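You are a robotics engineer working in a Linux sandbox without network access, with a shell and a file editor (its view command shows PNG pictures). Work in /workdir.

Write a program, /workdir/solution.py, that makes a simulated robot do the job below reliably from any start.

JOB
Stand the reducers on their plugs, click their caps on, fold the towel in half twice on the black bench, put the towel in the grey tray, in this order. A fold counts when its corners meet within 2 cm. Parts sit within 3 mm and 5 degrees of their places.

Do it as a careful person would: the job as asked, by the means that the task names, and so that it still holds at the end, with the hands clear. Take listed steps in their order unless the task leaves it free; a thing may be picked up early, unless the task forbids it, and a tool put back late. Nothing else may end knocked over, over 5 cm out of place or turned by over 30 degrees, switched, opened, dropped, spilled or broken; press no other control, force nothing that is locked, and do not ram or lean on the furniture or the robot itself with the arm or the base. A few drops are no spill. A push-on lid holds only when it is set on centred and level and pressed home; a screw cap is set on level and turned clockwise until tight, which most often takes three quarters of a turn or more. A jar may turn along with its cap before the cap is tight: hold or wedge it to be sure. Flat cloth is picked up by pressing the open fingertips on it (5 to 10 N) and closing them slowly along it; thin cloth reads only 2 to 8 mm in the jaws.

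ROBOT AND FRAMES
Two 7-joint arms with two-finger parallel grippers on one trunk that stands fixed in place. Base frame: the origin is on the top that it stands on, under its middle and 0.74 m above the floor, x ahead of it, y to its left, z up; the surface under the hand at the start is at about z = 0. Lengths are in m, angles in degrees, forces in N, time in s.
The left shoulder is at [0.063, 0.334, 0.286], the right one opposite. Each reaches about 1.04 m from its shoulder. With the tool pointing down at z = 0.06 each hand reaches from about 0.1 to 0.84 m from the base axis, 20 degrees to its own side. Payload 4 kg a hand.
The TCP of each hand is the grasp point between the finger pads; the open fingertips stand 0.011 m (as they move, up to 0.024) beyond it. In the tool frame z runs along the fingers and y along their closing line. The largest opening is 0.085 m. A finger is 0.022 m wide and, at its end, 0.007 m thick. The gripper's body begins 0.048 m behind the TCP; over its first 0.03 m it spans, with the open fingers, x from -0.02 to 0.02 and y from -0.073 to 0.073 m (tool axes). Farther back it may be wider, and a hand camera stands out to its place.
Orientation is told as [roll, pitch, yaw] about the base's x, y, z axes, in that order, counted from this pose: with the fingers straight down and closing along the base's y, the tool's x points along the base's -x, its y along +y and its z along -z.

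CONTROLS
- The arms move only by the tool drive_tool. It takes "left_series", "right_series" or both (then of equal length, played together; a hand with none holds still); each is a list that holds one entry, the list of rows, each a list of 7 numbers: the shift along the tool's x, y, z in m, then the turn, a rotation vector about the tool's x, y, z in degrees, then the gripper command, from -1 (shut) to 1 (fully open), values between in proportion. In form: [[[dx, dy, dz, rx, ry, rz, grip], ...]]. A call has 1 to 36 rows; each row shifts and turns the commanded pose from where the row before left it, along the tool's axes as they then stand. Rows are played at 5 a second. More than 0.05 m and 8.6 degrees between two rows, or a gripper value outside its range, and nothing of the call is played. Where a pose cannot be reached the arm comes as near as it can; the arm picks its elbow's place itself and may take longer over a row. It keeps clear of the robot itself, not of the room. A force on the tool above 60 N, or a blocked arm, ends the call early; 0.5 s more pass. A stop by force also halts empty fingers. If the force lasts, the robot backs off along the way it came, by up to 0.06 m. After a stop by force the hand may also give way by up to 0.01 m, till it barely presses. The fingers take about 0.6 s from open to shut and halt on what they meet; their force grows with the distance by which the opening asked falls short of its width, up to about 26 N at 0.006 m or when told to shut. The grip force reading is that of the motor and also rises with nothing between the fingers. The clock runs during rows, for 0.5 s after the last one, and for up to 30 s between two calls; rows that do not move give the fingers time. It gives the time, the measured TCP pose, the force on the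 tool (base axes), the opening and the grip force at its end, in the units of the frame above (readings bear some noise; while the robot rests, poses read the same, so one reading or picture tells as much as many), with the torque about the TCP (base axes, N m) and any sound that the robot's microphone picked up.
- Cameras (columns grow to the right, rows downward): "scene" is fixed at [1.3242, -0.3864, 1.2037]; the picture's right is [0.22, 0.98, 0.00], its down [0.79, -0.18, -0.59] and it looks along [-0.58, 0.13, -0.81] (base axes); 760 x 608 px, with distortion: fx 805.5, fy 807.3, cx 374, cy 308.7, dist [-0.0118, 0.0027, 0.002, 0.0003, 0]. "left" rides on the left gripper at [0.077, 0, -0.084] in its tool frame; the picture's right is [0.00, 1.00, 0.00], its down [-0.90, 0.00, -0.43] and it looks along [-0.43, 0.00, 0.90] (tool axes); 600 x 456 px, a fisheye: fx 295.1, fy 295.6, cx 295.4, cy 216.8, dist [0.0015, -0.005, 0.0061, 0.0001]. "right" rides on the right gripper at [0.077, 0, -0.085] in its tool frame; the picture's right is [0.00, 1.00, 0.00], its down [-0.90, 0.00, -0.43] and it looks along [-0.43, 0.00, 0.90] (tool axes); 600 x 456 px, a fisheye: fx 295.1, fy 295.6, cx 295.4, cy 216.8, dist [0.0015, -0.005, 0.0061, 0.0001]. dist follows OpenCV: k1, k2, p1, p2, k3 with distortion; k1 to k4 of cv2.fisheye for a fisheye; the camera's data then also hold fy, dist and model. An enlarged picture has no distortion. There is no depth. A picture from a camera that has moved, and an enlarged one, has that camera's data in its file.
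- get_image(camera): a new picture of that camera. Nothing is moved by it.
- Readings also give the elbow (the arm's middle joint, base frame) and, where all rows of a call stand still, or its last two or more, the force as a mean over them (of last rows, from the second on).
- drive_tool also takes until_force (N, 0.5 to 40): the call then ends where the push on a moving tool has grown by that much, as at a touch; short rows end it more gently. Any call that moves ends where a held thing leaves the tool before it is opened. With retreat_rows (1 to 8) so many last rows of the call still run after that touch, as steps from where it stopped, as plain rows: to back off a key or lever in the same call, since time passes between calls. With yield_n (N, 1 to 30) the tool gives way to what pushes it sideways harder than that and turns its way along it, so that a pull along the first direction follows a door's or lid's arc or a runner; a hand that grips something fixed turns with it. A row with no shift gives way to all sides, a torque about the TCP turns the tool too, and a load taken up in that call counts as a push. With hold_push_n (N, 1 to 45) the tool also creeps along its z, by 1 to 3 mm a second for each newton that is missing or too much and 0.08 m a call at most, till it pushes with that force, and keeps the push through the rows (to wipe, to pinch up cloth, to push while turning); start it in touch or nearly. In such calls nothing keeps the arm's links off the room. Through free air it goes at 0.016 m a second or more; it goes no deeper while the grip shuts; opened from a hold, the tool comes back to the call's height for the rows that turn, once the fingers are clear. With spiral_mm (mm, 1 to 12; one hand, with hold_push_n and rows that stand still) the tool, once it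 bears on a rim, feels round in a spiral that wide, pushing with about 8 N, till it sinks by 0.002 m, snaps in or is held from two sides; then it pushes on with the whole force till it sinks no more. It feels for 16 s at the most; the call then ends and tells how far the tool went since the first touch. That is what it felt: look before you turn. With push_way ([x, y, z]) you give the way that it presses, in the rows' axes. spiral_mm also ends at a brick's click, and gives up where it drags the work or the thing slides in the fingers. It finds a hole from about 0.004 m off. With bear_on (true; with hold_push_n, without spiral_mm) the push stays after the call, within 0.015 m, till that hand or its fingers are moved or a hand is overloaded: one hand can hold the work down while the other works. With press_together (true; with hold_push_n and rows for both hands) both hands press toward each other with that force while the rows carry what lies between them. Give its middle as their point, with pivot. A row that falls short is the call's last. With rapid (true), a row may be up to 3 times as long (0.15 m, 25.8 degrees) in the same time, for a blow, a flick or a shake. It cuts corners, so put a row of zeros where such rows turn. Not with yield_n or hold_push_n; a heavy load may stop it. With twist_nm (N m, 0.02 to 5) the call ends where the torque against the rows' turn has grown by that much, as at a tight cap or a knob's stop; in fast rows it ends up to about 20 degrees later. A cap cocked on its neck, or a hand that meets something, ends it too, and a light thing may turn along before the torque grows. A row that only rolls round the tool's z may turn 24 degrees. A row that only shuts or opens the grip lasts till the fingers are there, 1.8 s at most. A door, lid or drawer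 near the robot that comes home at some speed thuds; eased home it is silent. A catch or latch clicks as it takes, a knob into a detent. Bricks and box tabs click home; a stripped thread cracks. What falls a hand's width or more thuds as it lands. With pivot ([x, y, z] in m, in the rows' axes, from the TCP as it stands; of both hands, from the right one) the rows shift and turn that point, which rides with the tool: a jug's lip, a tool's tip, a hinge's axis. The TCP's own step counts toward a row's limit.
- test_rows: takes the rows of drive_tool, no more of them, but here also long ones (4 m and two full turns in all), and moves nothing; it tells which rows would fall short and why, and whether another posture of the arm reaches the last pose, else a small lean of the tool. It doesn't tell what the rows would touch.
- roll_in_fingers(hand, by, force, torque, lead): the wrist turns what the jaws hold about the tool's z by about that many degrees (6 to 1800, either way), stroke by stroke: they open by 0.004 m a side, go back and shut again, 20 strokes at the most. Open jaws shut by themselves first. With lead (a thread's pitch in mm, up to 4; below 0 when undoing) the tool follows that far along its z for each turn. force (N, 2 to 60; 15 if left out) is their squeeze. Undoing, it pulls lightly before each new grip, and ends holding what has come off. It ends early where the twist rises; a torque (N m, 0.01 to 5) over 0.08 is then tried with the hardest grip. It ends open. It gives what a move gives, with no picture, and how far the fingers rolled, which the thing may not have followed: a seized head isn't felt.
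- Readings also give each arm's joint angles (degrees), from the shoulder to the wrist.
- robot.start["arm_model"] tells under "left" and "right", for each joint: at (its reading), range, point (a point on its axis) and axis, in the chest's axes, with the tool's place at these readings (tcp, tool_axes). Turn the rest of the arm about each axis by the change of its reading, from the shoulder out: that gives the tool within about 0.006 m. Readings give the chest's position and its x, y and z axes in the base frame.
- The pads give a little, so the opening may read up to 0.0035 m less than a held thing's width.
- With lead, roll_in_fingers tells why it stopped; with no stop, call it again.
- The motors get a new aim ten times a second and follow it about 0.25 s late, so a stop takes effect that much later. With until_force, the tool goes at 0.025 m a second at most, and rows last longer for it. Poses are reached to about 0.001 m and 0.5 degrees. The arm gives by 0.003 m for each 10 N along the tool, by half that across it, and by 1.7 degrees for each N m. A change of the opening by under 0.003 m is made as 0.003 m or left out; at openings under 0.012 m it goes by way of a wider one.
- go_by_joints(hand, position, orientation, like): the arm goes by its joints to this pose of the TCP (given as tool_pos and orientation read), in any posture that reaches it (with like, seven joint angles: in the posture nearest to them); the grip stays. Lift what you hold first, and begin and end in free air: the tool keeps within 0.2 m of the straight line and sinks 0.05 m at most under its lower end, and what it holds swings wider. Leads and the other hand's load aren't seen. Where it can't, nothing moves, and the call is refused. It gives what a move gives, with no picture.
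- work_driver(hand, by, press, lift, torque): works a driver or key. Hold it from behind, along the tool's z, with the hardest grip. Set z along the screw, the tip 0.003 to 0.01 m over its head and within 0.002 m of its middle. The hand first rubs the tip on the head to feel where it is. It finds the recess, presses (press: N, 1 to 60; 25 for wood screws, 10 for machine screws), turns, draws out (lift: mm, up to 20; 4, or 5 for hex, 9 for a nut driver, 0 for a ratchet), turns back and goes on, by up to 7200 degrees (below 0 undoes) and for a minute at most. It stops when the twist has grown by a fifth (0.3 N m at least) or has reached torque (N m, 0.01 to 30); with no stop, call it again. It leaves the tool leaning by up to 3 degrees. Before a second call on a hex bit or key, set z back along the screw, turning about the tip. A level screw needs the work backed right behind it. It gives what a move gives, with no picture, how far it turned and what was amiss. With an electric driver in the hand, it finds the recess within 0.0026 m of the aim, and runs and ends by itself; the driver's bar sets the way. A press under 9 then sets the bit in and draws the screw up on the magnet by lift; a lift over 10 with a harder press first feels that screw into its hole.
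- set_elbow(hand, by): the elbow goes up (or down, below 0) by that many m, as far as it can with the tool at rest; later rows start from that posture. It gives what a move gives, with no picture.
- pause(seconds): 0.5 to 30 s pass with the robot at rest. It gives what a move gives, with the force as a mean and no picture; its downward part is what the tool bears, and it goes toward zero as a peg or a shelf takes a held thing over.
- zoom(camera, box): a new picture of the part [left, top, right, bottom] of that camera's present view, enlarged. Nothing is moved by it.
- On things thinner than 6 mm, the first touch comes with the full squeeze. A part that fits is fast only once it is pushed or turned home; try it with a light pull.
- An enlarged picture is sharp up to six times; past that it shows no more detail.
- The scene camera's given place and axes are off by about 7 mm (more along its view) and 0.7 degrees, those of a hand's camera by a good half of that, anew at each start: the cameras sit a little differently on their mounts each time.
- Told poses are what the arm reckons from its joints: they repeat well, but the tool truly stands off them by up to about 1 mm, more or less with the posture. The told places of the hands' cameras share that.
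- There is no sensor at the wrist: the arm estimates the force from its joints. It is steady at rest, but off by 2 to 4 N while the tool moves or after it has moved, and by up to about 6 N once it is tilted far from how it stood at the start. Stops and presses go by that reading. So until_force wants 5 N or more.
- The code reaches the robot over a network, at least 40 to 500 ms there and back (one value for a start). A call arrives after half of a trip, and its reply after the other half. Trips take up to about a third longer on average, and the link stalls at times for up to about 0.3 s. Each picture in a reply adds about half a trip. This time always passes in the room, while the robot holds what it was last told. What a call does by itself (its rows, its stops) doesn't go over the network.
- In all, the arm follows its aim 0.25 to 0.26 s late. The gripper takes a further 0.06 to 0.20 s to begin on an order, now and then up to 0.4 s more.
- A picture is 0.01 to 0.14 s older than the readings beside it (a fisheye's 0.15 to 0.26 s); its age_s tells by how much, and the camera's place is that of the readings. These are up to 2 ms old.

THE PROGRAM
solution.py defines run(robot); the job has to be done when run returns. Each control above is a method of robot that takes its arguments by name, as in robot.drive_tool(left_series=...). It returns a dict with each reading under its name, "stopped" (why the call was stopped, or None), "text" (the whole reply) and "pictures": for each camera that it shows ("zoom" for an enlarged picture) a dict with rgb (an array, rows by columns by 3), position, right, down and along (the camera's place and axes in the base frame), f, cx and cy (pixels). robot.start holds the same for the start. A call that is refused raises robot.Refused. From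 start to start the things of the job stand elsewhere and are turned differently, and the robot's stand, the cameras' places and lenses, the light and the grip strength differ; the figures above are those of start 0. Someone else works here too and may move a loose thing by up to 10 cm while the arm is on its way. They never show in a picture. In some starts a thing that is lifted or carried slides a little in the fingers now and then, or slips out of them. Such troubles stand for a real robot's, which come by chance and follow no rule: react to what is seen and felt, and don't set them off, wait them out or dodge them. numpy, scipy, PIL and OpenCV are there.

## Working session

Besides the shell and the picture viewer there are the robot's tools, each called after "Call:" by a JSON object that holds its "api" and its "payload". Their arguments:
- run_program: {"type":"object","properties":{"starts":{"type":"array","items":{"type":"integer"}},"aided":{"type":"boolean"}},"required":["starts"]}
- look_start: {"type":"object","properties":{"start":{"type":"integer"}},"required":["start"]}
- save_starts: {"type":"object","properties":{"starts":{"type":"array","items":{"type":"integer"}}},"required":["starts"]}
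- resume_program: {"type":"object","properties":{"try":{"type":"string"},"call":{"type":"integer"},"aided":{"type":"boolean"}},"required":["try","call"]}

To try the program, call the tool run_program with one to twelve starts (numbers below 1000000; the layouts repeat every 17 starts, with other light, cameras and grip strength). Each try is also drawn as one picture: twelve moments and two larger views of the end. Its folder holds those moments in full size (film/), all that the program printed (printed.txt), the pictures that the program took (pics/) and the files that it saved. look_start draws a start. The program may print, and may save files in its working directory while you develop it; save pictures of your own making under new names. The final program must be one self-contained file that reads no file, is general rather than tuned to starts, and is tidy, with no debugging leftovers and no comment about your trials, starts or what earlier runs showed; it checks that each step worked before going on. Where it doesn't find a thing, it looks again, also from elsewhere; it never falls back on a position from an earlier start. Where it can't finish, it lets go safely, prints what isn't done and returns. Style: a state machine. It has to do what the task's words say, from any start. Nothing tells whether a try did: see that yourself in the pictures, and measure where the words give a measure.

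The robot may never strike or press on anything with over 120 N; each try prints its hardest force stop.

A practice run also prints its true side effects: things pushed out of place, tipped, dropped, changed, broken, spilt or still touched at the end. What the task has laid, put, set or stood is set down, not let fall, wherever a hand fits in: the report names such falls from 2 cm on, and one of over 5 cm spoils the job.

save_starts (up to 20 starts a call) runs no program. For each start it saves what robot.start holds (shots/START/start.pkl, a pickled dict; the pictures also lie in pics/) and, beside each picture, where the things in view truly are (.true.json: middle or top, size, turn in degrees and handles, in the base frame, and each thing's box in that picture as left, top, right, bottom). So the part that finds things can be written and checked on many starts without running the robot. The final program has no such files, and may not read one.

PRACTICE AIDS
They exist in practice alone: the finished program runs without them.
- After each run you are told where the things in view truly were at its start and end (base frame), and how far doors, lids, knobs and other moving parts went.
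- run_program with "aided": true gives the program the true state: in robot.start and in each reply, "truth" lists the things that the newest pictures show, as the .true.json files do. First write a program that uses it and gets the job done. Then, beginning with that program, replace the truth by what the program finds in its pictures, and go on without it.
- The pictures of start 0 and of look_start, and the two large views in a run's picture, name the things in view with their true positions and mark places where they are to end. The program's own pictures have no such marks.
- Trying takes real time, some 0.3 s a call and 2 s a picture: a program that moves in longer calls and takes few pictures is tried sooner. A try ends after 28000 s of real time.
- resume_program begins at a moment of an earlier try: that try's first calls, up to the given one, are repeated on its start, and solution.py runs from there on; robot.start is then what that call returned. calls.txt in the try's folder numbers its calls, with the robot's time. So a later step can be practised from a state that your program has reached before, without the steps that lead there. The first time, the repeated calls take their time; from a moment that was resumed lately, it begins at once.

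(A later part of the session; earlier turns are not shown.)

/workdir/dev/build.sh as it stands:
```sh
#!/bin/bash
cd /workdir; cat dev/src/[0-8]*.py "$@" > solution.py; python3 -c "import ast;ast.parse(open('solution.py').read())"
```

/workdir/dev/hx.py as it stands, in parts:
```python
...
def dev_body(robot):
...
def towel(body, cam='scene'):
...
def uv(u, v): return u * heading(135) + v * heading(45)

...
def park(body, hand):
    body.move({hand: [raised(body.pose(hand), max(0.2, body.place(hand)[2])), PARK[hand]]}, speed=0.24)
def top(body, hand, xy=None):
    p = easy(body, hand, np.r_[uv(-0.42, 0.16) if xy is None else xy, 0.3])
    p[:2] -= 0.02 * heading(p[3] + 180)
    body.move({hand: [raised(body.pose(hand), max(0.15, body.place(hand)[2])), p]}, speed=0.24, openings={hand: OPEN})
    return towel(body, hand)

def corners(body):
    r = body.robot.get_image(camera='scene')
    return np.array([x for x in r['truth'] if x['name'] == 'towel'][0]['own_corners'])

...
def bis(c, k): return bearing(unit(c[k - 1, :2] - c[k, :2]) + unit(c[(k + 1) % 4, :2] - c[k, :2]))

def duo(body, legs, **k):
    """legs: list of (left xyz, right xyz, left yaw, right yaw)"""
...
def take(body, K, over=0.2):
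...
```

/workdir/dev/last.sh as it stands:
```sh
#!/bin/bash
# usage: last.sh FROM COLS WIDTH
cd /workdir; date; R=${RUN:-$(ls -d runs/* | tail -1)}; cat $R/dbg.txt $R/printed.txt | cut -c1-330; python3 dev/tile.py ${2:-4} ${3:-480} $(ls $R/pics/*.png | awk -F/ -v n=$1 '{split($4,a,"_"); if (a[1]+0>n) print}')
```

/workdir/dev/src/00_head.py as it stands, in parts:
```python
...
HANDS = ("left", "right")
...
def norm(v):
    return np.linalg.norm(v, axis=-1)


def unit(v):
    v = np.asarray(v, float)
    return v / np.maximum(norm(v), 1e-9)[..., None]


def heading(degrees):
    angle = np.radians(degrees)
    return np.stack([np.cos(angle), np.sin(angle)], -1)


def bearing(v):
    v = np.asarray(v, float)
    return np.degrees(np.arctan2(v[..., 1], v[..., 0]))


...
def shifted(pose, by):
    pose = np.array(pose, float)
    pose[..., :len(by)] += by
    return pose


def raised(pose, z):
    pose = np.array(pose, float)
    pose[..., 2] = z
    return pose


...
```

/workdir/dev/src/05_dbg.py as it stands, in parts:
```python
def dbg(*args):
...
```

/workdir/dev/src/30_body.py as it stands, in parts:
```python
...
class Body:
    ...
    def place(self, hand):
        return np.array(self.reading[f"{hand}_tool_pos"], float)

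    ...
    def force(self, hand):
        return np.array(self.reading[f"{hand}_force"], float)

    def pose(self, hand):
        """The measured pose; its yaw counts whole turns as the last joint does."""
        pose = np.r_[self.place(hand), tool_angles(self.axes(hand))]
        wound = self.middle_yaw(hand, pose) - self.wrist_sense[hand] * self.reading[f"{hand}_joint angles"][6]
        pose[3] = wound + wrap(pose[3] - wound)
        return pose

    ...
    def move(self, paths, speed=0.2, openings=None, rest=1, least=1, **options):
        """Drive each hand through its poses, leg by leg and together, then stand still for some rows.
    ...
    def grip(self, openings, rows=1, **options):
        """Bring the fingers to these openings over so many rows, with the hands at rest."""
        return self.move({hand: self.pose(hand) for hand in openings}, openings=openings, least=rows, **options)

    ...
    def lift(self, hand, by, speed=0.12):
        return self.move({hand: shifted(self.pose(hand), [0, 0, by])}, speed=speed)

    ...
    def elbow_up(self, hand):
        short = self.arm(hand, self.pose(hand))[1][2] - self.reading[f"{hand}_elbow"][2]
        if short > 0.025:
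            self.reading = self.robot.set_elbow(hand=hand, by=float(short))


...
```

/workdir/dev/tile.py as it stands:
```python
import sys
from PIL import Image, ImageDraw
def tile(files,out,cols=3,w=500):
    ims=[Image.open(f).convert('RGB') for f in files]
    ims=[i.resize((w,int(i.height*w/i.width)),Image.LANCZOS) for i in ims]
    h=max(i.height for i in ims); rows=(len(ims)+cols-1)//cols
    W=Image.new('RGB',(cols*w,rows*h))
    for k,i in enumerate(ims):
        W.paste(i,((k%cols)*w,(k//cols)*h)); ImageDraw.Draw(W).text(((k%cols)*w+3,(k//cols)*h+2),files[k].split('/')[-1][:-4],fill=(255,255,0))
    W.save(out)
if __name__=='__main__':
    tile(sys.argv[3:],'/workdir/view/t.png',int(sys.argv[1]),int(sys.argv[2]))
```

View /workdir/view/t.png

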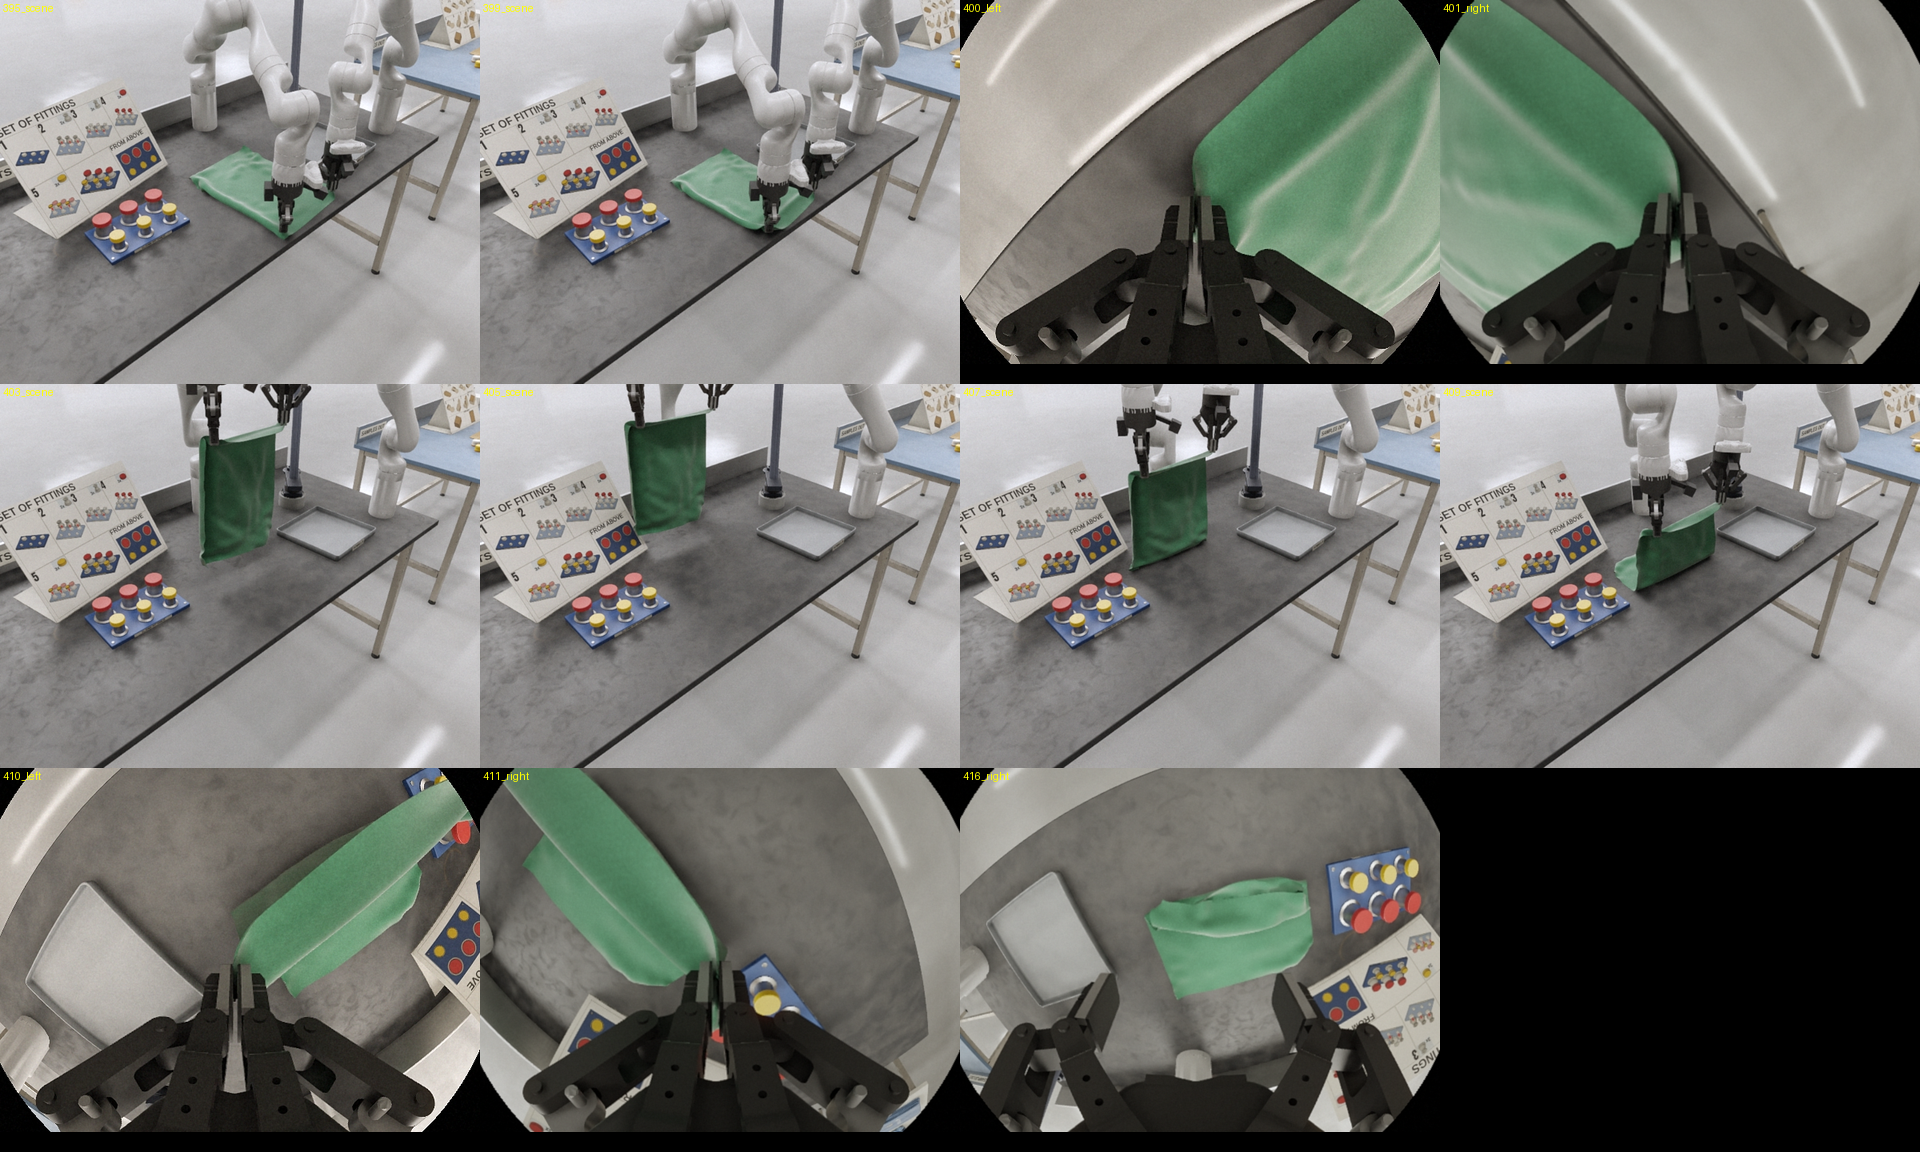

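```bash
cd /workdir; cat > dev/e7.py <<'E'

def run(robot):
    body = dev_body(robot)
    park(body, 'right')
    P = take(body, {'left': 0})
    body.move({'left': shifted(P['left'], [0.07, 0.03, 0])}, speed=0.1)
    body.move({'left': shifted(body.pose('left'), [-0.015, 0.0, -0.005])}, speed=0.1)
    body.grip({'left': 0.03}); body.lift('left', 0.1); towel(body); park(body, 'left')
    P = take(body, {'left': 1, 'right': 0})
    towel(body); towel(body, 'left'); towel(body, 'right')
    yl, yr = P['left'][3], P['right'][3]
    d = P['left'][:2] - P['right'][:2]; a0 = bearing(d); gap = norm(d); dbg(a0, gap)
    def leg(mid, ang, z, gap): return (np.r_[mid + heading(ang) * gap / 2, z], np.r_[mid - heading(ang) * gap / 2, z], yl + ang - a0, yr + ang - a0)
    duo(body, [leg(uv(-0.35, 0.15), a0, 0.15, gap), leg(uv(-0.43, 0.15), 90, 0.4, gap), leg(uv(-0.43, 0.0), 135, 0.4, gap)], speed=0.15, rest=3)
    towel(body)
    for k in range(8):
        if (body.force('right') - body.force('left'))[:2] @ heading(135) > 4: break
        gap += 0.008
        duo(body, [leg(uv(-0.43, 0.0), 135, 0.4, gap)], speed=0.1, rest=2)
    gap -= 0.012; dbg(gap)
    towel(body)
    duo(body, [leg(uv(-0.43, 0.11), 135, 0.30, gap)], speed=0.1, rest=0)
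    towel(body)
    duo(body, [leg(uv(-0.43, 0.25), 135, 0.15, gap), leg(uv(-0.43, 0.39), 135, 0.008, gap)], speed=0.12)
    towel(body); towel(body, 'left'); towel(body, 'right')
    body.grip({h: 0.02 for h in HANDS})
    body.move({h: raised(body.pose(h), 0.15) for h in HANDS})
    park(body, 'left'); top(body, 'right', uv(-0.43, 0.27))
E
dev/build.sh dev/hx.py dev/e7.py
```

```text
(no output)
```

Call:
{"api": "resume_program", "payload": {"try": "012_start1", "call": 324, "aided": true}}

```text
start 1: the program ran to its end; ended at 570 s after 41 calls; force stops 0; side effects: none; picture: runs/017_start1/film.png
truly, at the start (base frame, m): large reducer middle [0.919, -0.383, 0.023], turned 167.0 degrees; large reducer middle [0.763, -0.408, 0.023], turned -86.0 degrees; large reducer middle [0.711, -0.279, 0.023], turned 152.0 degrees; small reducer middle [0.845, -0.304, 0.02], turned -171.0 degrees; small reducer middle [0.821, -0.53, 0.02], turned 50.0 degrees; small reducer middle [0.766, -0.215, 0.02], turned -1.0 degrees; red dust cap middle [0.618, -0.243, 0.006], turned 142.0 degrees; red dust cap middle [0.638, -0.123, 0.006], turned -48.0 degrees; red dust cap middle [0.502, -0.314, 0.006], turned -46.0 degrees; yellow dust cap middle [0.463, -0.251, 0.006], turned -55.0 degrees; yellow dust cap middle [0.492, -0.057, 0.006], turned 88.0 degrees; yellow dust cap middle [0.571, -0.158, 0.006], turned 57.0 degrees; towel middle [0.381, -0.154, 0.027], its own corners [[0.456, -0.217, 0.001], [0.369, -0.261, 0.001], [0.374, -0.218, 0.033], [0.412, -0.032, 0.001]], 22% lying open; black bench top [0.376, -0.26, 0.0], turned 135.0 degrees; towel tray top [0.229, 0.1, 0.004], turned 139.0 degrees; fittings leaflet middle [0.471, -0.613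, 0.133], turned 149.0 degrees
truly, at the end (base frame, m): large reducer middle [0.682, -0.521, 0.035], turned 127.0 degrees; large reducer middle [0.629, -0.467, 0.035], turned -85.0 degrees; large reducer middle [0.576, -0.414, 0.035], turned 139.0 degrees; small reducer middle [0.68, -0.416, 0.032], turned -173.0 degrees; small reducer middle [0.733, -0.469, 0.032], turned 76.0 degrees; small reducer middle [0.626, -0.363, 0.032], turned 2.0 degrees; red dust cap middle [0.629, -0.467, 0.054], turned 147.0 degrees; red dust cap middle [0.682, -0.521, 0.054], turned -58.0 degrees; red dust cap middle [0.576, -0.414, 0.054], turned -14.0 degrees; yellow dust cap middle [0.626, -0.363, 0.049], turned -54.0 degrees; yellow dust cap middle [0.733, -0.469, 0.049], turned 90.0 degrees; yellow dust cap middle [0.68, -0.417, 0.05], turned 70.0 degrees; towel middle [0.532, -0.151, 0.004], its own corners [[0.638, -0.158, 0.012], [0.507, 0.045, 0.02], [0.31, -0.227, 0.009], [0.542, -0.377, 0.001]], 81% lying open; black bench top [0.376, -0.26, 0.0], turned 135.0 degrees; towel tray top [0.229, 0.1, 0.004], turned 139.0 degrees; grey tray middle [0.229, 0.1, 0.013], turned 139.0 degrees
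```

```bash
cd /workdir; dev/last.sh 380 4 400; tail -1 $(ls -d runs/* | tail -1)/calls.txt
```

```text
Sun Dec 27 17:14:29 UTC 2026
504.7 (11) shut l [0.217 -0.210 0.025 98.3 0.400 -0.100] F [1.9 0.500 7.5] w1.5  
  towel [[0.229 -0.182 0.009] [0.351 0.018 0.005] [0.624 -0.241 0.001] [0.476 -0.424 0.013]] sides [0.234 0.376 0.236 0.346] diag [0.399 0.459] {'centre': [0.418, -0.207, 0.005], 'top_z': 0.035, 'lies_open': 0.81}
526.8 (34) shut l [0.354 0.006 0.025 187.6 0.200 0.100] F [-1.5 -0.500 7.6] w1.5 r [0.241 -0.180 0.026 277.3 0.100 -0.000] F [0.200 0.000 7.8] w0.0  
537.1 (53) shut r [0.256 -0.166 0.026 274.3 0.200 -0.000] F [0.200 1.8 7.9] w3.2  
  towel [[0.228 -0.166 0.012] [0.355 0.007 0.018] [0.622 -0.229 0.001] [0.463 -0.425 0.003]] sides [0.215 0.357 0.252 0.350] diag [0.399 0.446] {'centre': [0.411, -0.196, 0.006], 'top_z': 0.031, 'lies_open': 0.84}
  towel [[0.228 -0.166 0.012] [0.355 0.007 0.018] [0.622 -0.229 0.001] [0.463 -0.425 0.003]] sides [0.215 0.357 0.252 0.350] diag [0.399 0.446] {'centre': [0.411, -0.196, 0.006], 'top_z': 0.031, 'lies_open': 0.84}
  towel [[0.228 -0.166 0.012] [0.355 0.007 0.018] [0.622 -0.229 0.001] [0.463 -0.425 0.003]] sides [0.215 0.357 0.252 0.350] diag [0.399 0.446] {'centre': [0.411, -0.196, 0.006], 'top_z': 0.031, 'lies_open': 0.84}
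60.5 0.199
544.5 (70) duo l [0.235 -0.230 0.425 262.2 -5.3 -0.100] F [1.5 0.900 -0.600] w1.5 r [0.373 -0.373 0.424 348.6 -0.200 0.100] F [0.800 1.5 0.400] w3.2  
  towel [[0.368 -0.400 0.398] [0.235 -0.231 0.406] [0.300 -0.245 0.027] [0.385 -0.441 0.088]] sides [0.215 0.385 0.222 0.313] diag [0.408 0.410] {'centre': [0.346, -0.323, 0.244], 'top_z': 0.417, 'lies_open': 0.19}
545.8 (73) duo l [0.231 -0.229 0.424 262.1 -4.8 -0.000] F [0.700 0.000 -0.900] w1.5 r [0.377 -0.377 0.424 348.6 -0.200 0.100] F [0.600 2.3 0.300] w3.2  
547.0 (75) duo l [0.229 -0.225 0.423 262.1 -4.8 -0.000] F [0.700 -1.2 -1.6] w1.5 r [0.380 -0.381 0.424 349.0 0.300 0.200] F [-0.700 1.7 1.7] w3.2  
548.2 (77) duo l [0.225 -0.224 0.424 262.1 -5.4 0.399] F [0.500 0.700 -0.900] w1.5 r [0.383 -0.382 0.424 348.5 -0.100 -0.400] F [0.400 1.4 2.0] w3.2  
549.4 (79) duo l [0.222 -0.221 0.424 262.0 -4.8 0.000] F [-0.300 0.900 0.800] w1.5 r [0.386 -0.385 0.424 349.0 -0.200 0.000] F [0.500 0.600 0.200] w3.2  
550.5 (81) duo l [0.221 -0.217 0.424 262.5 -5.4 -0.199] F [1.3 -1.1 -0.500] w1.5 r [0.388 -0.389 0.424 348.5 0.400 0.100] F [-0.600 2.9 1.9] w3.2  
0.227
  towel [[0.383 -0.416 0.400] [0.220 -0.218 0.405] [0.280 -0.259 0.034] [0.423 -0.473 0.092]] sides [0.257 0.378 0.264 0.316] diag [0.411 0.452] {'centre': [0.347, -0.333, 0.25], 'top_z': 0.419, 'lies_open': 0.14}
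553.0 (87) duo l [0.302 -0.145 0.324 261.8 0.300 0.000] F [-0.200 -0.800 1.1] w1.5 r [0.462 -0.307 0.324 348.9 0.100 0.200] F [-0.900 1.2 0.800] w3.2  
  towel [[0.459 -0.334 0.299] [0.302 -0.144 0.305] [0.310 -0.233 0.010] [0.477 -0.381 0.001]] sides [0.247 0.308 0.223 0.302] diag [0.340 0.423] {'centre': [0.422, -0.253, 0.151], 'top_z': 0.317, 'lies_open': 0.17}
557.5 (96) duo l [0.499 0.052 0.032 262.1 0.300 0.100] F [1.7 -0.500 0.800] w1.5 r [0.661 -0.108 0.033 348.9 -0.100 -0.300] F [-0.900 0.700 0.900] w3.2  
  towel [[0.657 -0.135 0.013] [0.499 0.053 0.013] [0.311 -0.228 0.009] [0.541 -0.377 0.001]] sides [0.246 0.338 0.274 0.269] diag [0.358 0.432] {'centre': [0.53, -0.15, 0.004], 'top_z': 0.027, 'lies_open': 0.8}
  towel [[0.657 -0.135 0.013] [0.499 0.053 0.013] [0.311 -0.228 0.009] [0.541 -0.377 0.001]] sides [0.246 0.338 0.274 0.269] diag [0.358 0.432] {'centre': [0.53, -0.15, 0.004], 'top_z': 0.027, 'lies_open': 0.8}
  towel [[0.657 -0.135 0.013] [0.499 0.053 0.013] [0.311 -0.228 0.009] [0.541 -0.377 0.001]] sides [0.246 0.338 0.274 0.269] diag [0.358 0.432] {'centre': [0.53, -0.15, 0.004], 'top_z': 0.027, 'lies_open': 0.8}
  towel [[0.638 -0.158 0.012] [0.507 0.045 0.020] [0.310 -0.227 0.009] [0.542 -0.377 0.001]] sides [0.242 0.336 0.276 0.239] diag [0.335 0.424] {'centre': [0.532, -0.151, 0.004], 'top_z': 0.03, 'lies_open': 0.81}
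365 570.1 s get_image
```

View /workdir/view/t.png

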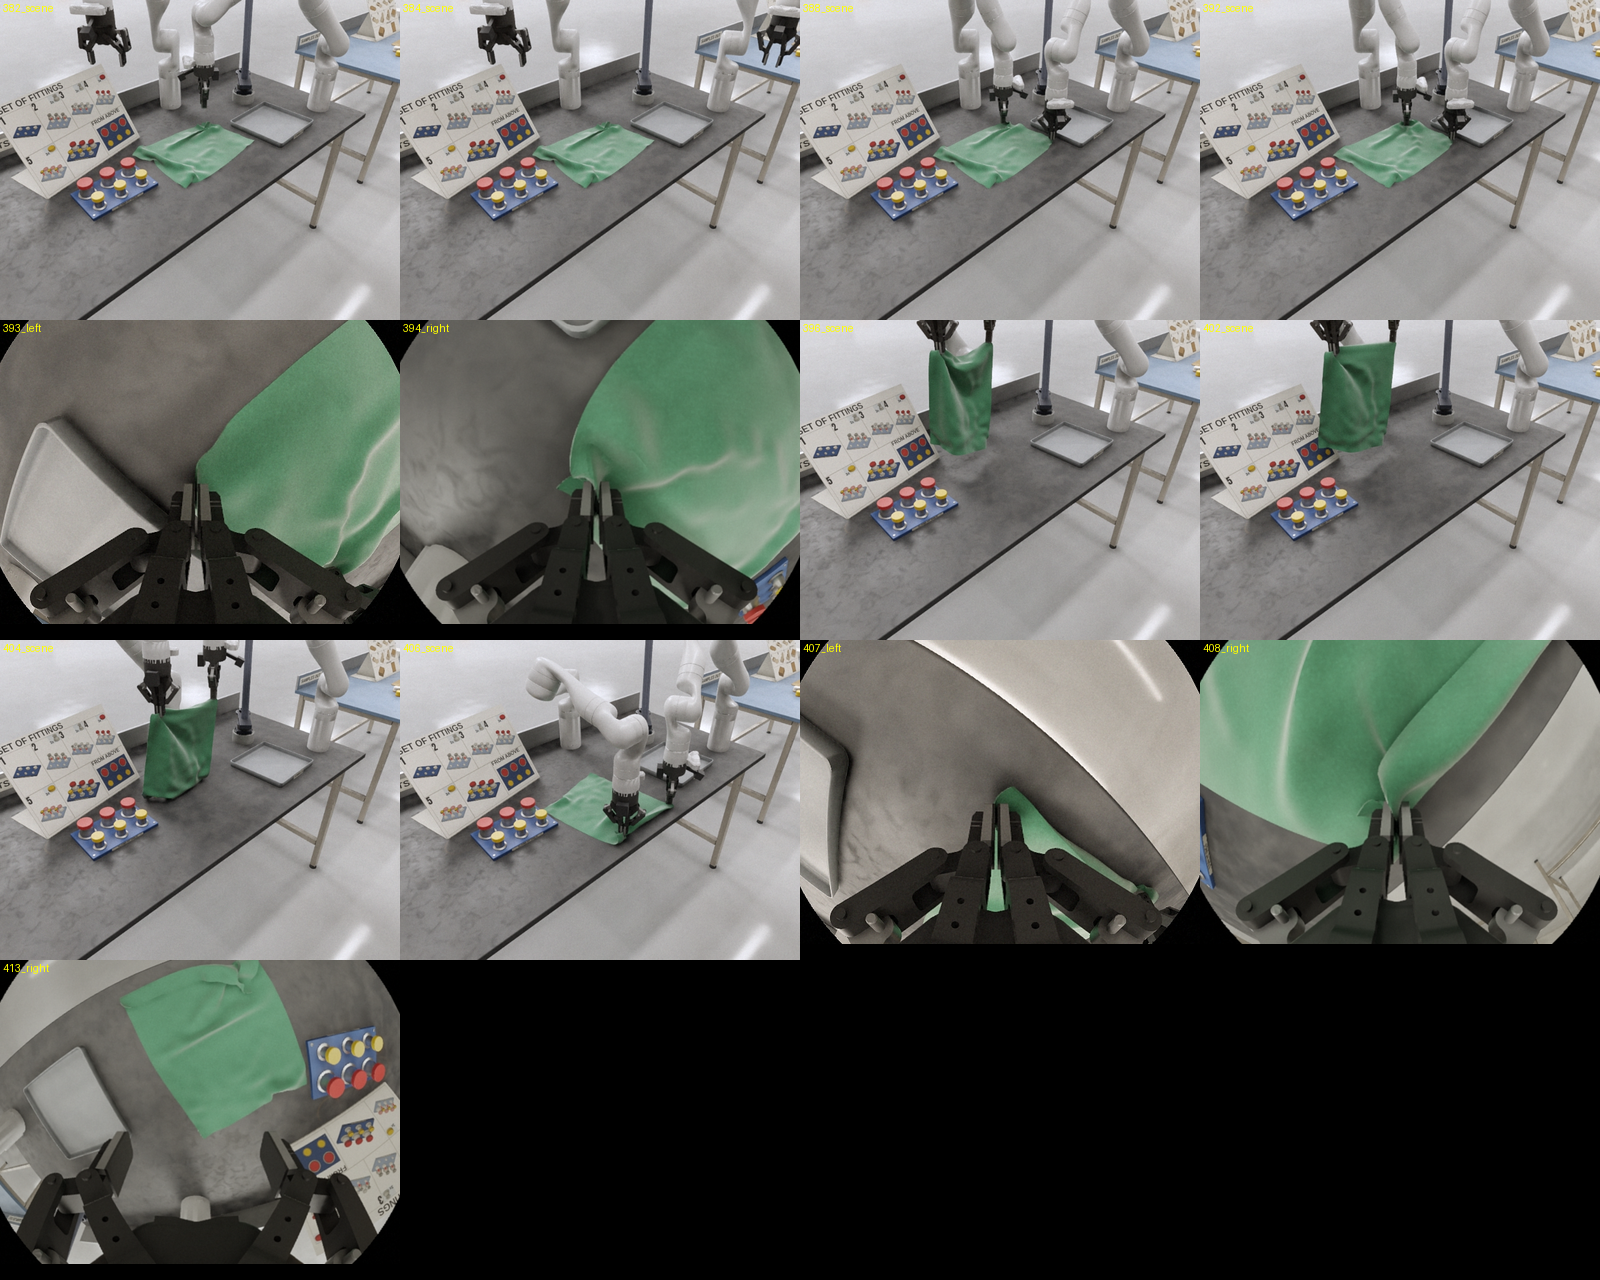

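```bash
cd /workdir; cat >> dev/hx.py <<'E'

def stretch(body, gap, leg):
    for k in range(10):
        d = unit(body.place('left') - body.place('right'))
        if (body.force('right') - body.force('left')) @ d > 5: break
        gap += 0.008
        duo(body, [leg(gap)], speed=0.1, rest=2)
    dbg('gap', gap - 0.012)
    return gap - 0.012
E
cat > dev/e8.py <<'E'

def run(robot):
    body = dev_body(robot)
    body.elbow_up('right')
    P = take(body, {'left': 2})
    body.move({'left': shifted(P['left'], 0.06 * heading(150))}, speed=0.1)
    P = take(body, {'right': 3}); P['left'] = body.pose('left')
    towel(body); towel(body, 'left'); towel(body, 'right')
    yl, yr = P['left'][3], P['right'][3]
    d = P['left'][:2] - P['right'][:2]; a0 = bearing(d); gap = norm(d); dbg(a0, gap)
    def leg(mid, ang, z, gap): return (np.r_[mid + heading(ang) * gap / 2, z], np.r_[mid - heading(ang) * gap / 2, z], yl + ang - a0, yr + ang - a0)
    duo(body, [leg(uv(-0.42, 0.2), 135, 0.2, gap), leg(uv(-0.42, 0.36), 135, 0.4, gap)], speed=0.15, rest=3)
    gap = stretch(body, gap, lambda g: leg(uv(-0.42, 0.36), 135, 0.4, g))
    duo(body, [leg(uv(-0.42, 0.45), 135, 0.39, gap)], speed=0.1, rest=3)
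    towel(body)
    duo(body, [leg(uv(-0.42, 0.35), 135, 0.30, gap), leg(uv(-0.42, 0.2), 135, 0.14, gap), leg(uv(-0.42, 0.07), 135, 0.02, gap), leg(uv(-0.42, 0.05), 135, 0.008, gap)], speed=0.12)
    towel(body); towel(body, 'left'); towel(body, 'right')
    body.grip({h: 0.02 for h in HANDS})
    body.move({h: raised(body.pose(h), 0.15) for h in HANDS})
    park(body, 'left'); top(body, 'right', uv(-0.43, 0.27))
E
dev/build.sh dev/hx.py dev/e8.py
```

```text
(no output)
```

Call:
{"api": "resume_program", "payload": {"try": "017_start1", "call": 365, "aided": true}}

```text
start 1: the program ran to its end; ended at 613 s after 25 calls; force stops 0; side effects: none; picture: runs/018_start1/film.png
truly, at the start (base frame, m): large reducer middle [0.919, -0.383, 0.023], turned 167.0 degrees; large reducer middle [0.763, -0.408, 0.023], turned -86.0 degrees; large reducer middle [0.711, -0.279, 0.023], turned 152.0 degrees; small reducer middle [0.845, -0.304, 0.02], turned -171.0 degrees; small reducer middle [0.821, -0.53, 0.02], turned 50.0 degrees; small reducer middle [0.766, -0.215, 0.02], turned -1.0 degrees; red dust cap middle [0.618, -0.243, 0.006], turned 142.0 degrees; red dust cap middle [0.638, -0.123, 0.006], turned -48.0 degrees; red dust cap middle [0.502, -0.314, 0.006], turned -46.0 degrees; yellow dust cap middle [0.463, -0.251, 0.006], turned -55.0 degrees; yellow dust cap middle [0.492, -0.057, 0.006], turned 88.0 degrees; yellow dust cap middle [0.571, -0.158, 0.006], turned 57.0 degrees; towel middle [0.381, -0.154, 0.027], its own corners [[0.456, -0.217, 0.001], [0.369, -0.261, 0.001], [0.374, -0.218, 0.033], [0.412, -0.032, 0.001]], 22% lying open; black bench top [0.376, -0.26, 0.0], turned 135.0 degrees; towel tray top [0.229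, 0.1, 0.004], turned 139.0 degrees; fittings leaflet middle [0.471, -0.613, 0.133], turned 149.0 degrees
truly, at the end (base frame, m): large reducer middle [0.682, -0.521, 0.035], turned 127.0 degrees; large reducer middle [0.629, -0.467, 0.035], turned -85.0 degrees; large reducer middle [0.576, -0.414, 0.035], turned 139.0 degrees; small reducer middle [0.68, -0.416, 0.032], turned -173.0 degrees; small reducer middle [0.733, -0.469, 0.032], turned 76.0 degrees; small reducer middle [0.626, -0.363, 0.032], turned 2.0 degrees; red dust cap middle [0.629, -0.467, 0.054], turned 147.0 degrees; red dust cap middle [0.682, -0.521, 0.054], turned -58.0 degrees; red dust cap middle [0.576, -0.414, 0.054], turned -14.0 degrees; yellow dust cap middle [0.626, -0.363, 0.049], turned -54.0 degrees; yellow dust cap middle [0.733, -0.469, 0.049], turned 90.0 degrees; yellow dust cap middle [0.68, -0.417, 0.05], turned 70.0 degrees; towel middle [0.469, -0.142, 0.001], its own corners [[0.712, -0.109, 0.001], [0.507, 0.099, 0.001], [0.23, -0.169, 0.005], [0.434, -0.372, 0.001]], 100% lying open; black bench top [0.376, -0.26, 0.0], turned 135.0 degrees; towel tray top [0.229, 0.1, 0.004], turned 139.0 degrees; grey tray middle [0.229, 0.1, 0.013], turned 139.0 degrees
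```

```bash
cd /workdir; dev/last.sh 420 4 400; tail -1 $(ls -d runs/* | tail -1)/calls.txt
```

```text
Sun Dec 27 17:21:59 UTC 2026
577.9 (108) shut l [0.322 -0.225 0.025 100.7 0.300 0.100] F [0.700 0.500 7.3] w1.3  
587.4 (124) shut r [0.481 -0.371 0.025 188.9 0.200 0.200] F [-3.2 3.3 8.9] w2.0  
  towel [[0.608 -0.183 0.014] [0.489 0.037 0.019] [0.269 -0.193 0.013] [0.482 -0.373 0.013]] sides [0.250 0.318 0.279 0.228] diag [0.339 0.410] {'centre': [0.492, -0.163, 0.004], 'top_z': 0.033, 'lies_open': 0.82}
  towel [[0.608 -0.183 0.014] [0.489 0.037 0.020] [0.269 -0.193 0.013] [0.482 -0.373 0.013]] sides [0.250 0.318 0.279 0.228] diag [0.339 0.410] {'centre': [0.492, -0.163, 0.004], 'top_z': 0.033, 'lies_open': 0.82}
  towel [[0.608 -0.183 0.014] [0.489 0.037 0.020] [0.269 -0.193 0.013] [0.482 -0.373 0.013]] sides [0.250 0.318 0.279 0.228] diag [0.339 0.410] {'centre': [0.492, -0.163, 0.004], 'top_z': 0.033, 'lies_open': 0.82}
139.9 0.277
593.6 (141) duo l [0.454 0.055 0.423 95.6 -0.100 0.200] F [-0.900 -1.2 -0.800] w1.3 r [0.645 -0.139 0.423 183.9 10.2 -0.198] F [0.400 1.1 1.3] w2.0  
594.8 (143) duo l [0.451 0.057 0.424 96.2 0.200 -0.100] F [2.7 -3.9 0.300] w1.3 r [0.648 -0.144 0.424 184.1 9.6 5.2] F [-1.0 3.6 2.3] w2.0  
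gap 0.273
596.9 (148) duo l [0.518 0.119 0.413 95.6 0.100 -0.200] F [-0.200 0.200 -1.6] w1.3 r [0.704 -0.080 0.412 184.2 20.2 5.0] F [0.200 0.400 2.0] w2.0  
  towel [[0.770 -0.093 0.035] [0.553 0.072 0.004] [0.518 0.120 0.391] [0.713 -0.077 0.389]] sides [0.274 0.392 0.277 0.359] diag [0.485 0.443] {'centre': [0.643, 0.004, 0.208], 'top_z': 0.402, 'lies_open': 0.1}
602.9 (162) duo l [0.236 -0.164 0.030 95.7 -0.200 0.200] F [2.0 -0.700 0.500] w0.5 r [0.429 -0.359 0.033 184.1 0.000 -0.200] F [0.600 1.0 0.500] w2.0  
  towel [[0.712 -0.109 0.001] [0.507 0.099 0.001] [0.235 -0.164 0.005] [0.430 -0.359 0.009]] sides [0.292 0.378 0.276 0.377] diag [0.480 0.464] {'centre': [0.469, -0.143, 0.002], 'top_z': 0.017, 'lies_open': 0.99}
  towel [[0.712 -0.109 0.001] [0.507 0.099 0.001] [0.235 -0.164 0.005] [0.430 -0.359 0.009]] sides [0.292 0.378 0.276 0.377] diag [0.480 0.464] {'centre': [0.469, -0.143, 0.002], 'top_z': 0.017, 'lies_open': 0.99}
  towel [[0.712 -0.109 0.001] [0.507 0.099 0.001] [0.235 -0.163 0.006] [0.430 -0.359 0.009]] sides [0.292 0.378 0.276 0.377] diag [0.480 0.464] {'centre': [0.469, -0.143, 0.002], 'top_z': 0.018, 'lies_open': 0.99}
  towel [[0.712 -0.109 0.001] [0.507 0.099 0.001] [0.230 -0.169 0.005] [0.434 -0.372 0.001]] sides [0.292 0.385 0.288 0.383] diag [0.486 0.477] {'centre': [0.469, -0.142, 0.001], 'top_z': 0.01, 'lies_open': 1.0}
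390 612.6 s get_image
```

View /workdir/view/t.png

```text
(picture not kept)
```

```bash
cd /workdir; cat >> dev/hx.py <<'E'

def meet(c):
    dbg('   meet 0-3', (c[0] - c[3]) * 1e3, '1-2', (c[1] - c[2]) * 1e3, '0-1', (c[0] - c[1]) * 1e3, '3-2', (c[3] - c[2]) * 1e3, 'max %.1f' % (1e3 * norm(c[:, None] - c).max()))

def arch(body, A, B, Y0, Y1, apex, end=0.008, speed=0.12, upto=1.0, start=0.0):
    S = [0.0, 0.1, 0.3, 0.5, 0.7, 0.88, 0.96, 1.0]; Z = [0.015, 0.3 * apex, 0.8 * apex, apex, 0.75 * apex, 0.3 * apex, 0.02, end]
    duo(body, [(np.r_[A[0] + s * (B[0] - A[0]), z], np.r_[A[1] + s * (B[1] - A[1]), z], Y0[0] + s * (Y1[0] - Y0[0]), Y0[1] + s * (Y1[1] - Y0[1])) for s, z in zip(S, Z) if start < s <= upto], speed=speed)

def release(body, w=0.016):
    body.grip({h: w for h in HANDS}, rest=1)
    body.move({h: [shifted(body.pose(h), [0, 0, 0.03]), raised(body.pose(h), 0.14)] for h in HANDS}, speed=0.12)
E
cat > dev/e9.py <<'E'

def run(robot):
    body = dev_body(robot)
    c0 = corners(body)
    P = take(body, {'left': 1, 'right': 0})
    towel(body, 'left'); c = towel(body, 'right')
    A = [P['left'][:2], P['right'][:2]]; Y = np.array([P['left'][3], P['right'][3]])
    ax = unit(c[2, :2] - c[1, :2] + c[3, :2] - c[0, :2]); side = unit(A[0] - A[1]); gap = norm(A[0] - A[1])
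    mid = (c[2, :2] + c[3, :2]) / 2 - 0.012 * ax
    B = [mid + side * gap / 2, mid - side * gap / 2]
    Y1 = Y + [-90, 90]
    Y1 = Y + [90, -90]
    dbg(Y, Y1, [bis(c0, k) for k in range(4)])
    arch(body, A, B, Y, Y + 0.5 * (Y1 - Y), 0.14, upto=0.7); towel(body); towel(body, 'left'); towel(body, 'right')
    arch(body, A, B, Y, Y + 0.5 * (Y1 - Y), 0.14, start=0.7); meet(towel(body)); towel(body, 'left'); towel(body, 'right')
    release(body)
    meet(towel(body)); towel(body, 'left'); towel(body, 'right')
    park(body, 'left'); top(body, 'right', uv(-0.43, 0.17))
E
dev/build.sh dev/hx.py dev/e9.py
```

```text
(no output)
```

Call:
{"api": "resume_program", "payload": {"try": "018_start1", "call": 390, "aided": true}}

```text
start 1: the program ran to its end; ended at 643 s after 23 calls; force stops 0; side effects: none; picture: runs/019_start1/film.png
truly, at the start (base frame, m): large reducer middle [0.919, -0.383, 0.023], turned 167.0 degrees; large reducer middle [0.763, -0.408, 0.023], turned -86.0 degrees; large reducer middle [0.711, -0.279, 0.023], turned 152.0 degrees; small reducer middle [0.845, -0.304, 0.02], turned -171.0 degrees; small reducer middle [0.821, -0.53, 0.02], turned 50.0 degrees; small reducer middle [0.766, -0.215, 0.02], turned -1.0 degrees; red dust cap middle [0.618, -0.243, 0.006], turned 142.0 degrees; red dust cap middle [0.638, -0.123, 0.006], turned -48.0 degrees; red dust cap middle [0.502, -0.314, 0.006], turned -46.0 degrees; yellow dust cap middle [0.463, -0.251, 0.006], turned -55.0 degrees; yellow dust cap middle [0.492, -0.057, 0.006], turned 88.0 degrees; yellow dust cap middle [0.571, -0.158, 0.006], turned 57.0 degrees; towel middle [0.381, -0.154, 0.027], its own corners [[0.456, -0.217, 0.001], [0.369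, -0.261, 0.001], [0.374, -0.218, 0.033], [0.412, -0.032, 0.001]], 22% lying open; black bench top [0.376, -0.26, 0.0], turned 135.0 degrees; towel tray top [0.229, 0.1, 0.004], turned 139.0 degrees; fittings leaflet middle [0.471, -0.613, 0.133], turned 149.0 degrees
truly, at the end (base frame, m): large reducer middle [0.682, -0.521, 0.035], turned 127.0 degrees; large reducer middle [0.629, -0.467, 0.035], turned -85.0 degrees; large reducer middle [0.576, -0.414, 0.035], turned 139.0 degrees; small reducer middle [0.68, -0.416, 0.032], turned -173.0 degrees; small reducer middle [0.733, -0.469, 0.032], turned 76.0 degrees; small reducer middle [0.626, -0.363, 0.032], turned 2.0 degrees; red dust cap middle [0.629, -0.467, 0.054], turned 147.0 degrees; red dust cap middle [0.682, -0.521, 0.054], turned -58.0 degrees; red dust cap middle [0.576, -0.414, 0.054], turned -14.0 degrees; yellow dust cap middle [0.626, -0.363, 0.049], turned -54.0 degrees; yellow dust cap middle [0.733, -0.469, 0.049], turned 90.0 degrees; yellow dust cap middle [0.68, -0.417, 0.05], turned 70.0 degrees; towel middle [0.389, -0.175, 0.004], its own corners [[0.53, -0.118, 0.01], [0.251, -0.146, 0.005], [0.201, -0.207, 0.004], [0.452, -0.353, 0.001]], 56% lying open; black bench top [0.376, -0.26, 0.0], turned 135.0 degrees; towel tray top [0.229, 0.1, 0.004], turned 139.0 degrees; grey tray middle [0.229, 0.1, 0.013], turned 139.0 degrees
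```

```bash
cd /workdir; dev/last.sh 452 4 480; tail -1 $(ls -d runs/* | tail -1)/calls.txt
```

```text
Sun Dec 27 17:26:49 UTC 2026
625.3 (143) shut l [0.509 0.084 0.025 179.5 0.200 -0.900] F [1.6 -3.7 8.7] w2.0 r [0.699 -0.104 0.026 269.0 0.200 0.100] F [-2.2 3.8 7.4] w5.5  
  towel [[0.700 -0.111 0.012] [0.508 0.087 0.010] [0.240 -0.162 0.005] [0.447 -0.364 0.001]] sides [0.276 0.366 0.289 0.358] diag [0.463 0.455] {'centre': [0.479, -0.131, 0.002], 'top_z': 0.021, 'lies_open': 0.99}
  towel [[0.700 -0.111 0.012] [0.508 0.087 0.010] [0.240 -0.162 0.005] [0.447 -0.364 0.001]] sides [0.276 0.366 0.289 0.358] diag [0.463 0.455] {'centre': [0.479, -0.131, 0.002], 'top_z': 0.021, 'lies_open': 0.99}
[179.6 268.9] [269.6 178.9] [179.0 -90.7 -0.403 89.3]
630.6 (162) duo l [0.332 -0.081 0.129 210.5 0.300 0.200] F [0.700 1.6 -0.800] w2.0 r [0.527 -0.277 0.131 237.8 0.200 -0.000] F [0.700 2.0 2.6] w0.0 stopped in row 15 (right hand): the held thing left the tool; the comm 
  towel [[0.581 -0.140 0.001] [0.333 -0.080 0.105] [0.226 -0.179 0.004] [0.455 -0.357 0.001]] sides [0.276 0.177 0.290 0.251] diag [0.357 0.320] {'centre': [0.424, -0.161, 0.014], 'top_z': 0.115, 'lies_open': 0.6}
  towel [[0.581 -0.140 0.001] [0.333 -0.081 0.105] [0.226 -0.179 0.004] [0.455 -0.357 0.001]] sides [0.275 0.177 0.290 0.251] diag [0.357 0.319] {'centre': [0.424, -0.161, 0.014], 'top_z': 0.115, 'lies_open': 0.6}
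  towel [[0.581 -0.140 0.001] [0.333 -0.081 0.105] [0.226 -0.179 0.004] [0.455 -0.357 0.001]] sides [0.275 0.177 0.290 0.251] diag [0.357 0.319] {'centre': [0.424, -0.161, 0.014], 'top_z': 0.115, 'lies_open': 0.6}
633.3 (175) duo l [0.256 -0.157 0.032 224.5 0.100 0.100] F [-2.2 -0.600 1.1] w2.0 r [0.449 -0.352 0.032 223.9 -0.100 0.200] F [-0.100 1.2 1.2] w0.0  
  towel [[0.530 -0.118 0.010] [0.256 -0.157 0.008] [0.201 -0.206 0.004] [0.452 -0.353 0.001]] sides [0.277 0.074 0.291 0.248] diag [0.341 0.277] {'centre': [0.389, -0.175, 0.004], 'top_z': 0.02, 'lies_open': 0.56}
   meet 0-3 [78.0 235.0 9.0] 1-2 [55.0 49.0 4.0] 0-1 [274.0 39.0 2.0] 3-2 [251.0 -147.0 -3.0] max 340.6
  towel [[0.530 -0.118 0.010] [0.256 -0.156 0.008] [0.201 -0.206 0.004] [0.452 -0.353 0.001]] sides [0.277 0.074 0.291 0.248] diag [0.341 0.278] {'centre': [0.389, -0.175, 0.004], 'top_z': 0.02, 'lies_open': 0.56}
  towel [[0.530 -0.118 0.010] [0.256 -0.156 0.008] [0.201 -0.206 0.004] [0.452 -0.353 0.001]] sides [0.277 0.074 0.291 0.248] diag [0.341 0.278] {'centre': [0.389, -0.175, 0.004], 'top_z': 0.02, 'lies_open': 0.56}
  towel [[0.530 -0.118 0.010] [0.251 -0.146 0.005] [0.201 -0.207 0.004] [0.452 -0.353 0.001]] sides [0.280 0.079 0.290 0.248] diag [0.341 0.289] {'centre': [0.389, -0.175, 0.004], 'top_z': 0.02, 'lies_open': 0.56}
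   meet 0-3 [78.0 235.0 9.0] 1-2 [50.0 61.0 1.0] 0-1 [279.0 28.0 5.0] 3-2 [251.0 -146.0 -3.0] max 340.9
  towel [[0.530 -0.118 0.010] [0.251 -0.146 0.005] [0.201 -0.207 0.004] [0.452 -0.353 0.001]] sides [0.280 0.079 0.290 0.248] diag [0.341 0.289] {'centre': [0.389, -0.175, 0.004], 'top_z': 0.02, 'lies_open': 0.56}
  towel [[0.530 -0.118 0.010] [0.251 -0.146 0.005] [0.201 -0.207 0.004] [0.452 -0.353 0.001]] sides [0.280 0.079 0.290 0.248] diag [0.341 0.289] {'centre': [0.389, -0.175, 0.004], 'top_z': 0.02, 'lies_open': 0.56}
  towel [[0.530 -0.118 0.010] [0.251 -0.146 0.005] [0.201 -0.207 0.004] [0.452 -0.353 0.001]] sides [0.280 0.079 0.290 0.248] diag [0.341 0.289] {'centre': [0.389, -0.175, 0.004], 'top_z': 0.02, 'lies_open': 0.56}
413 643.4 s get_image
```

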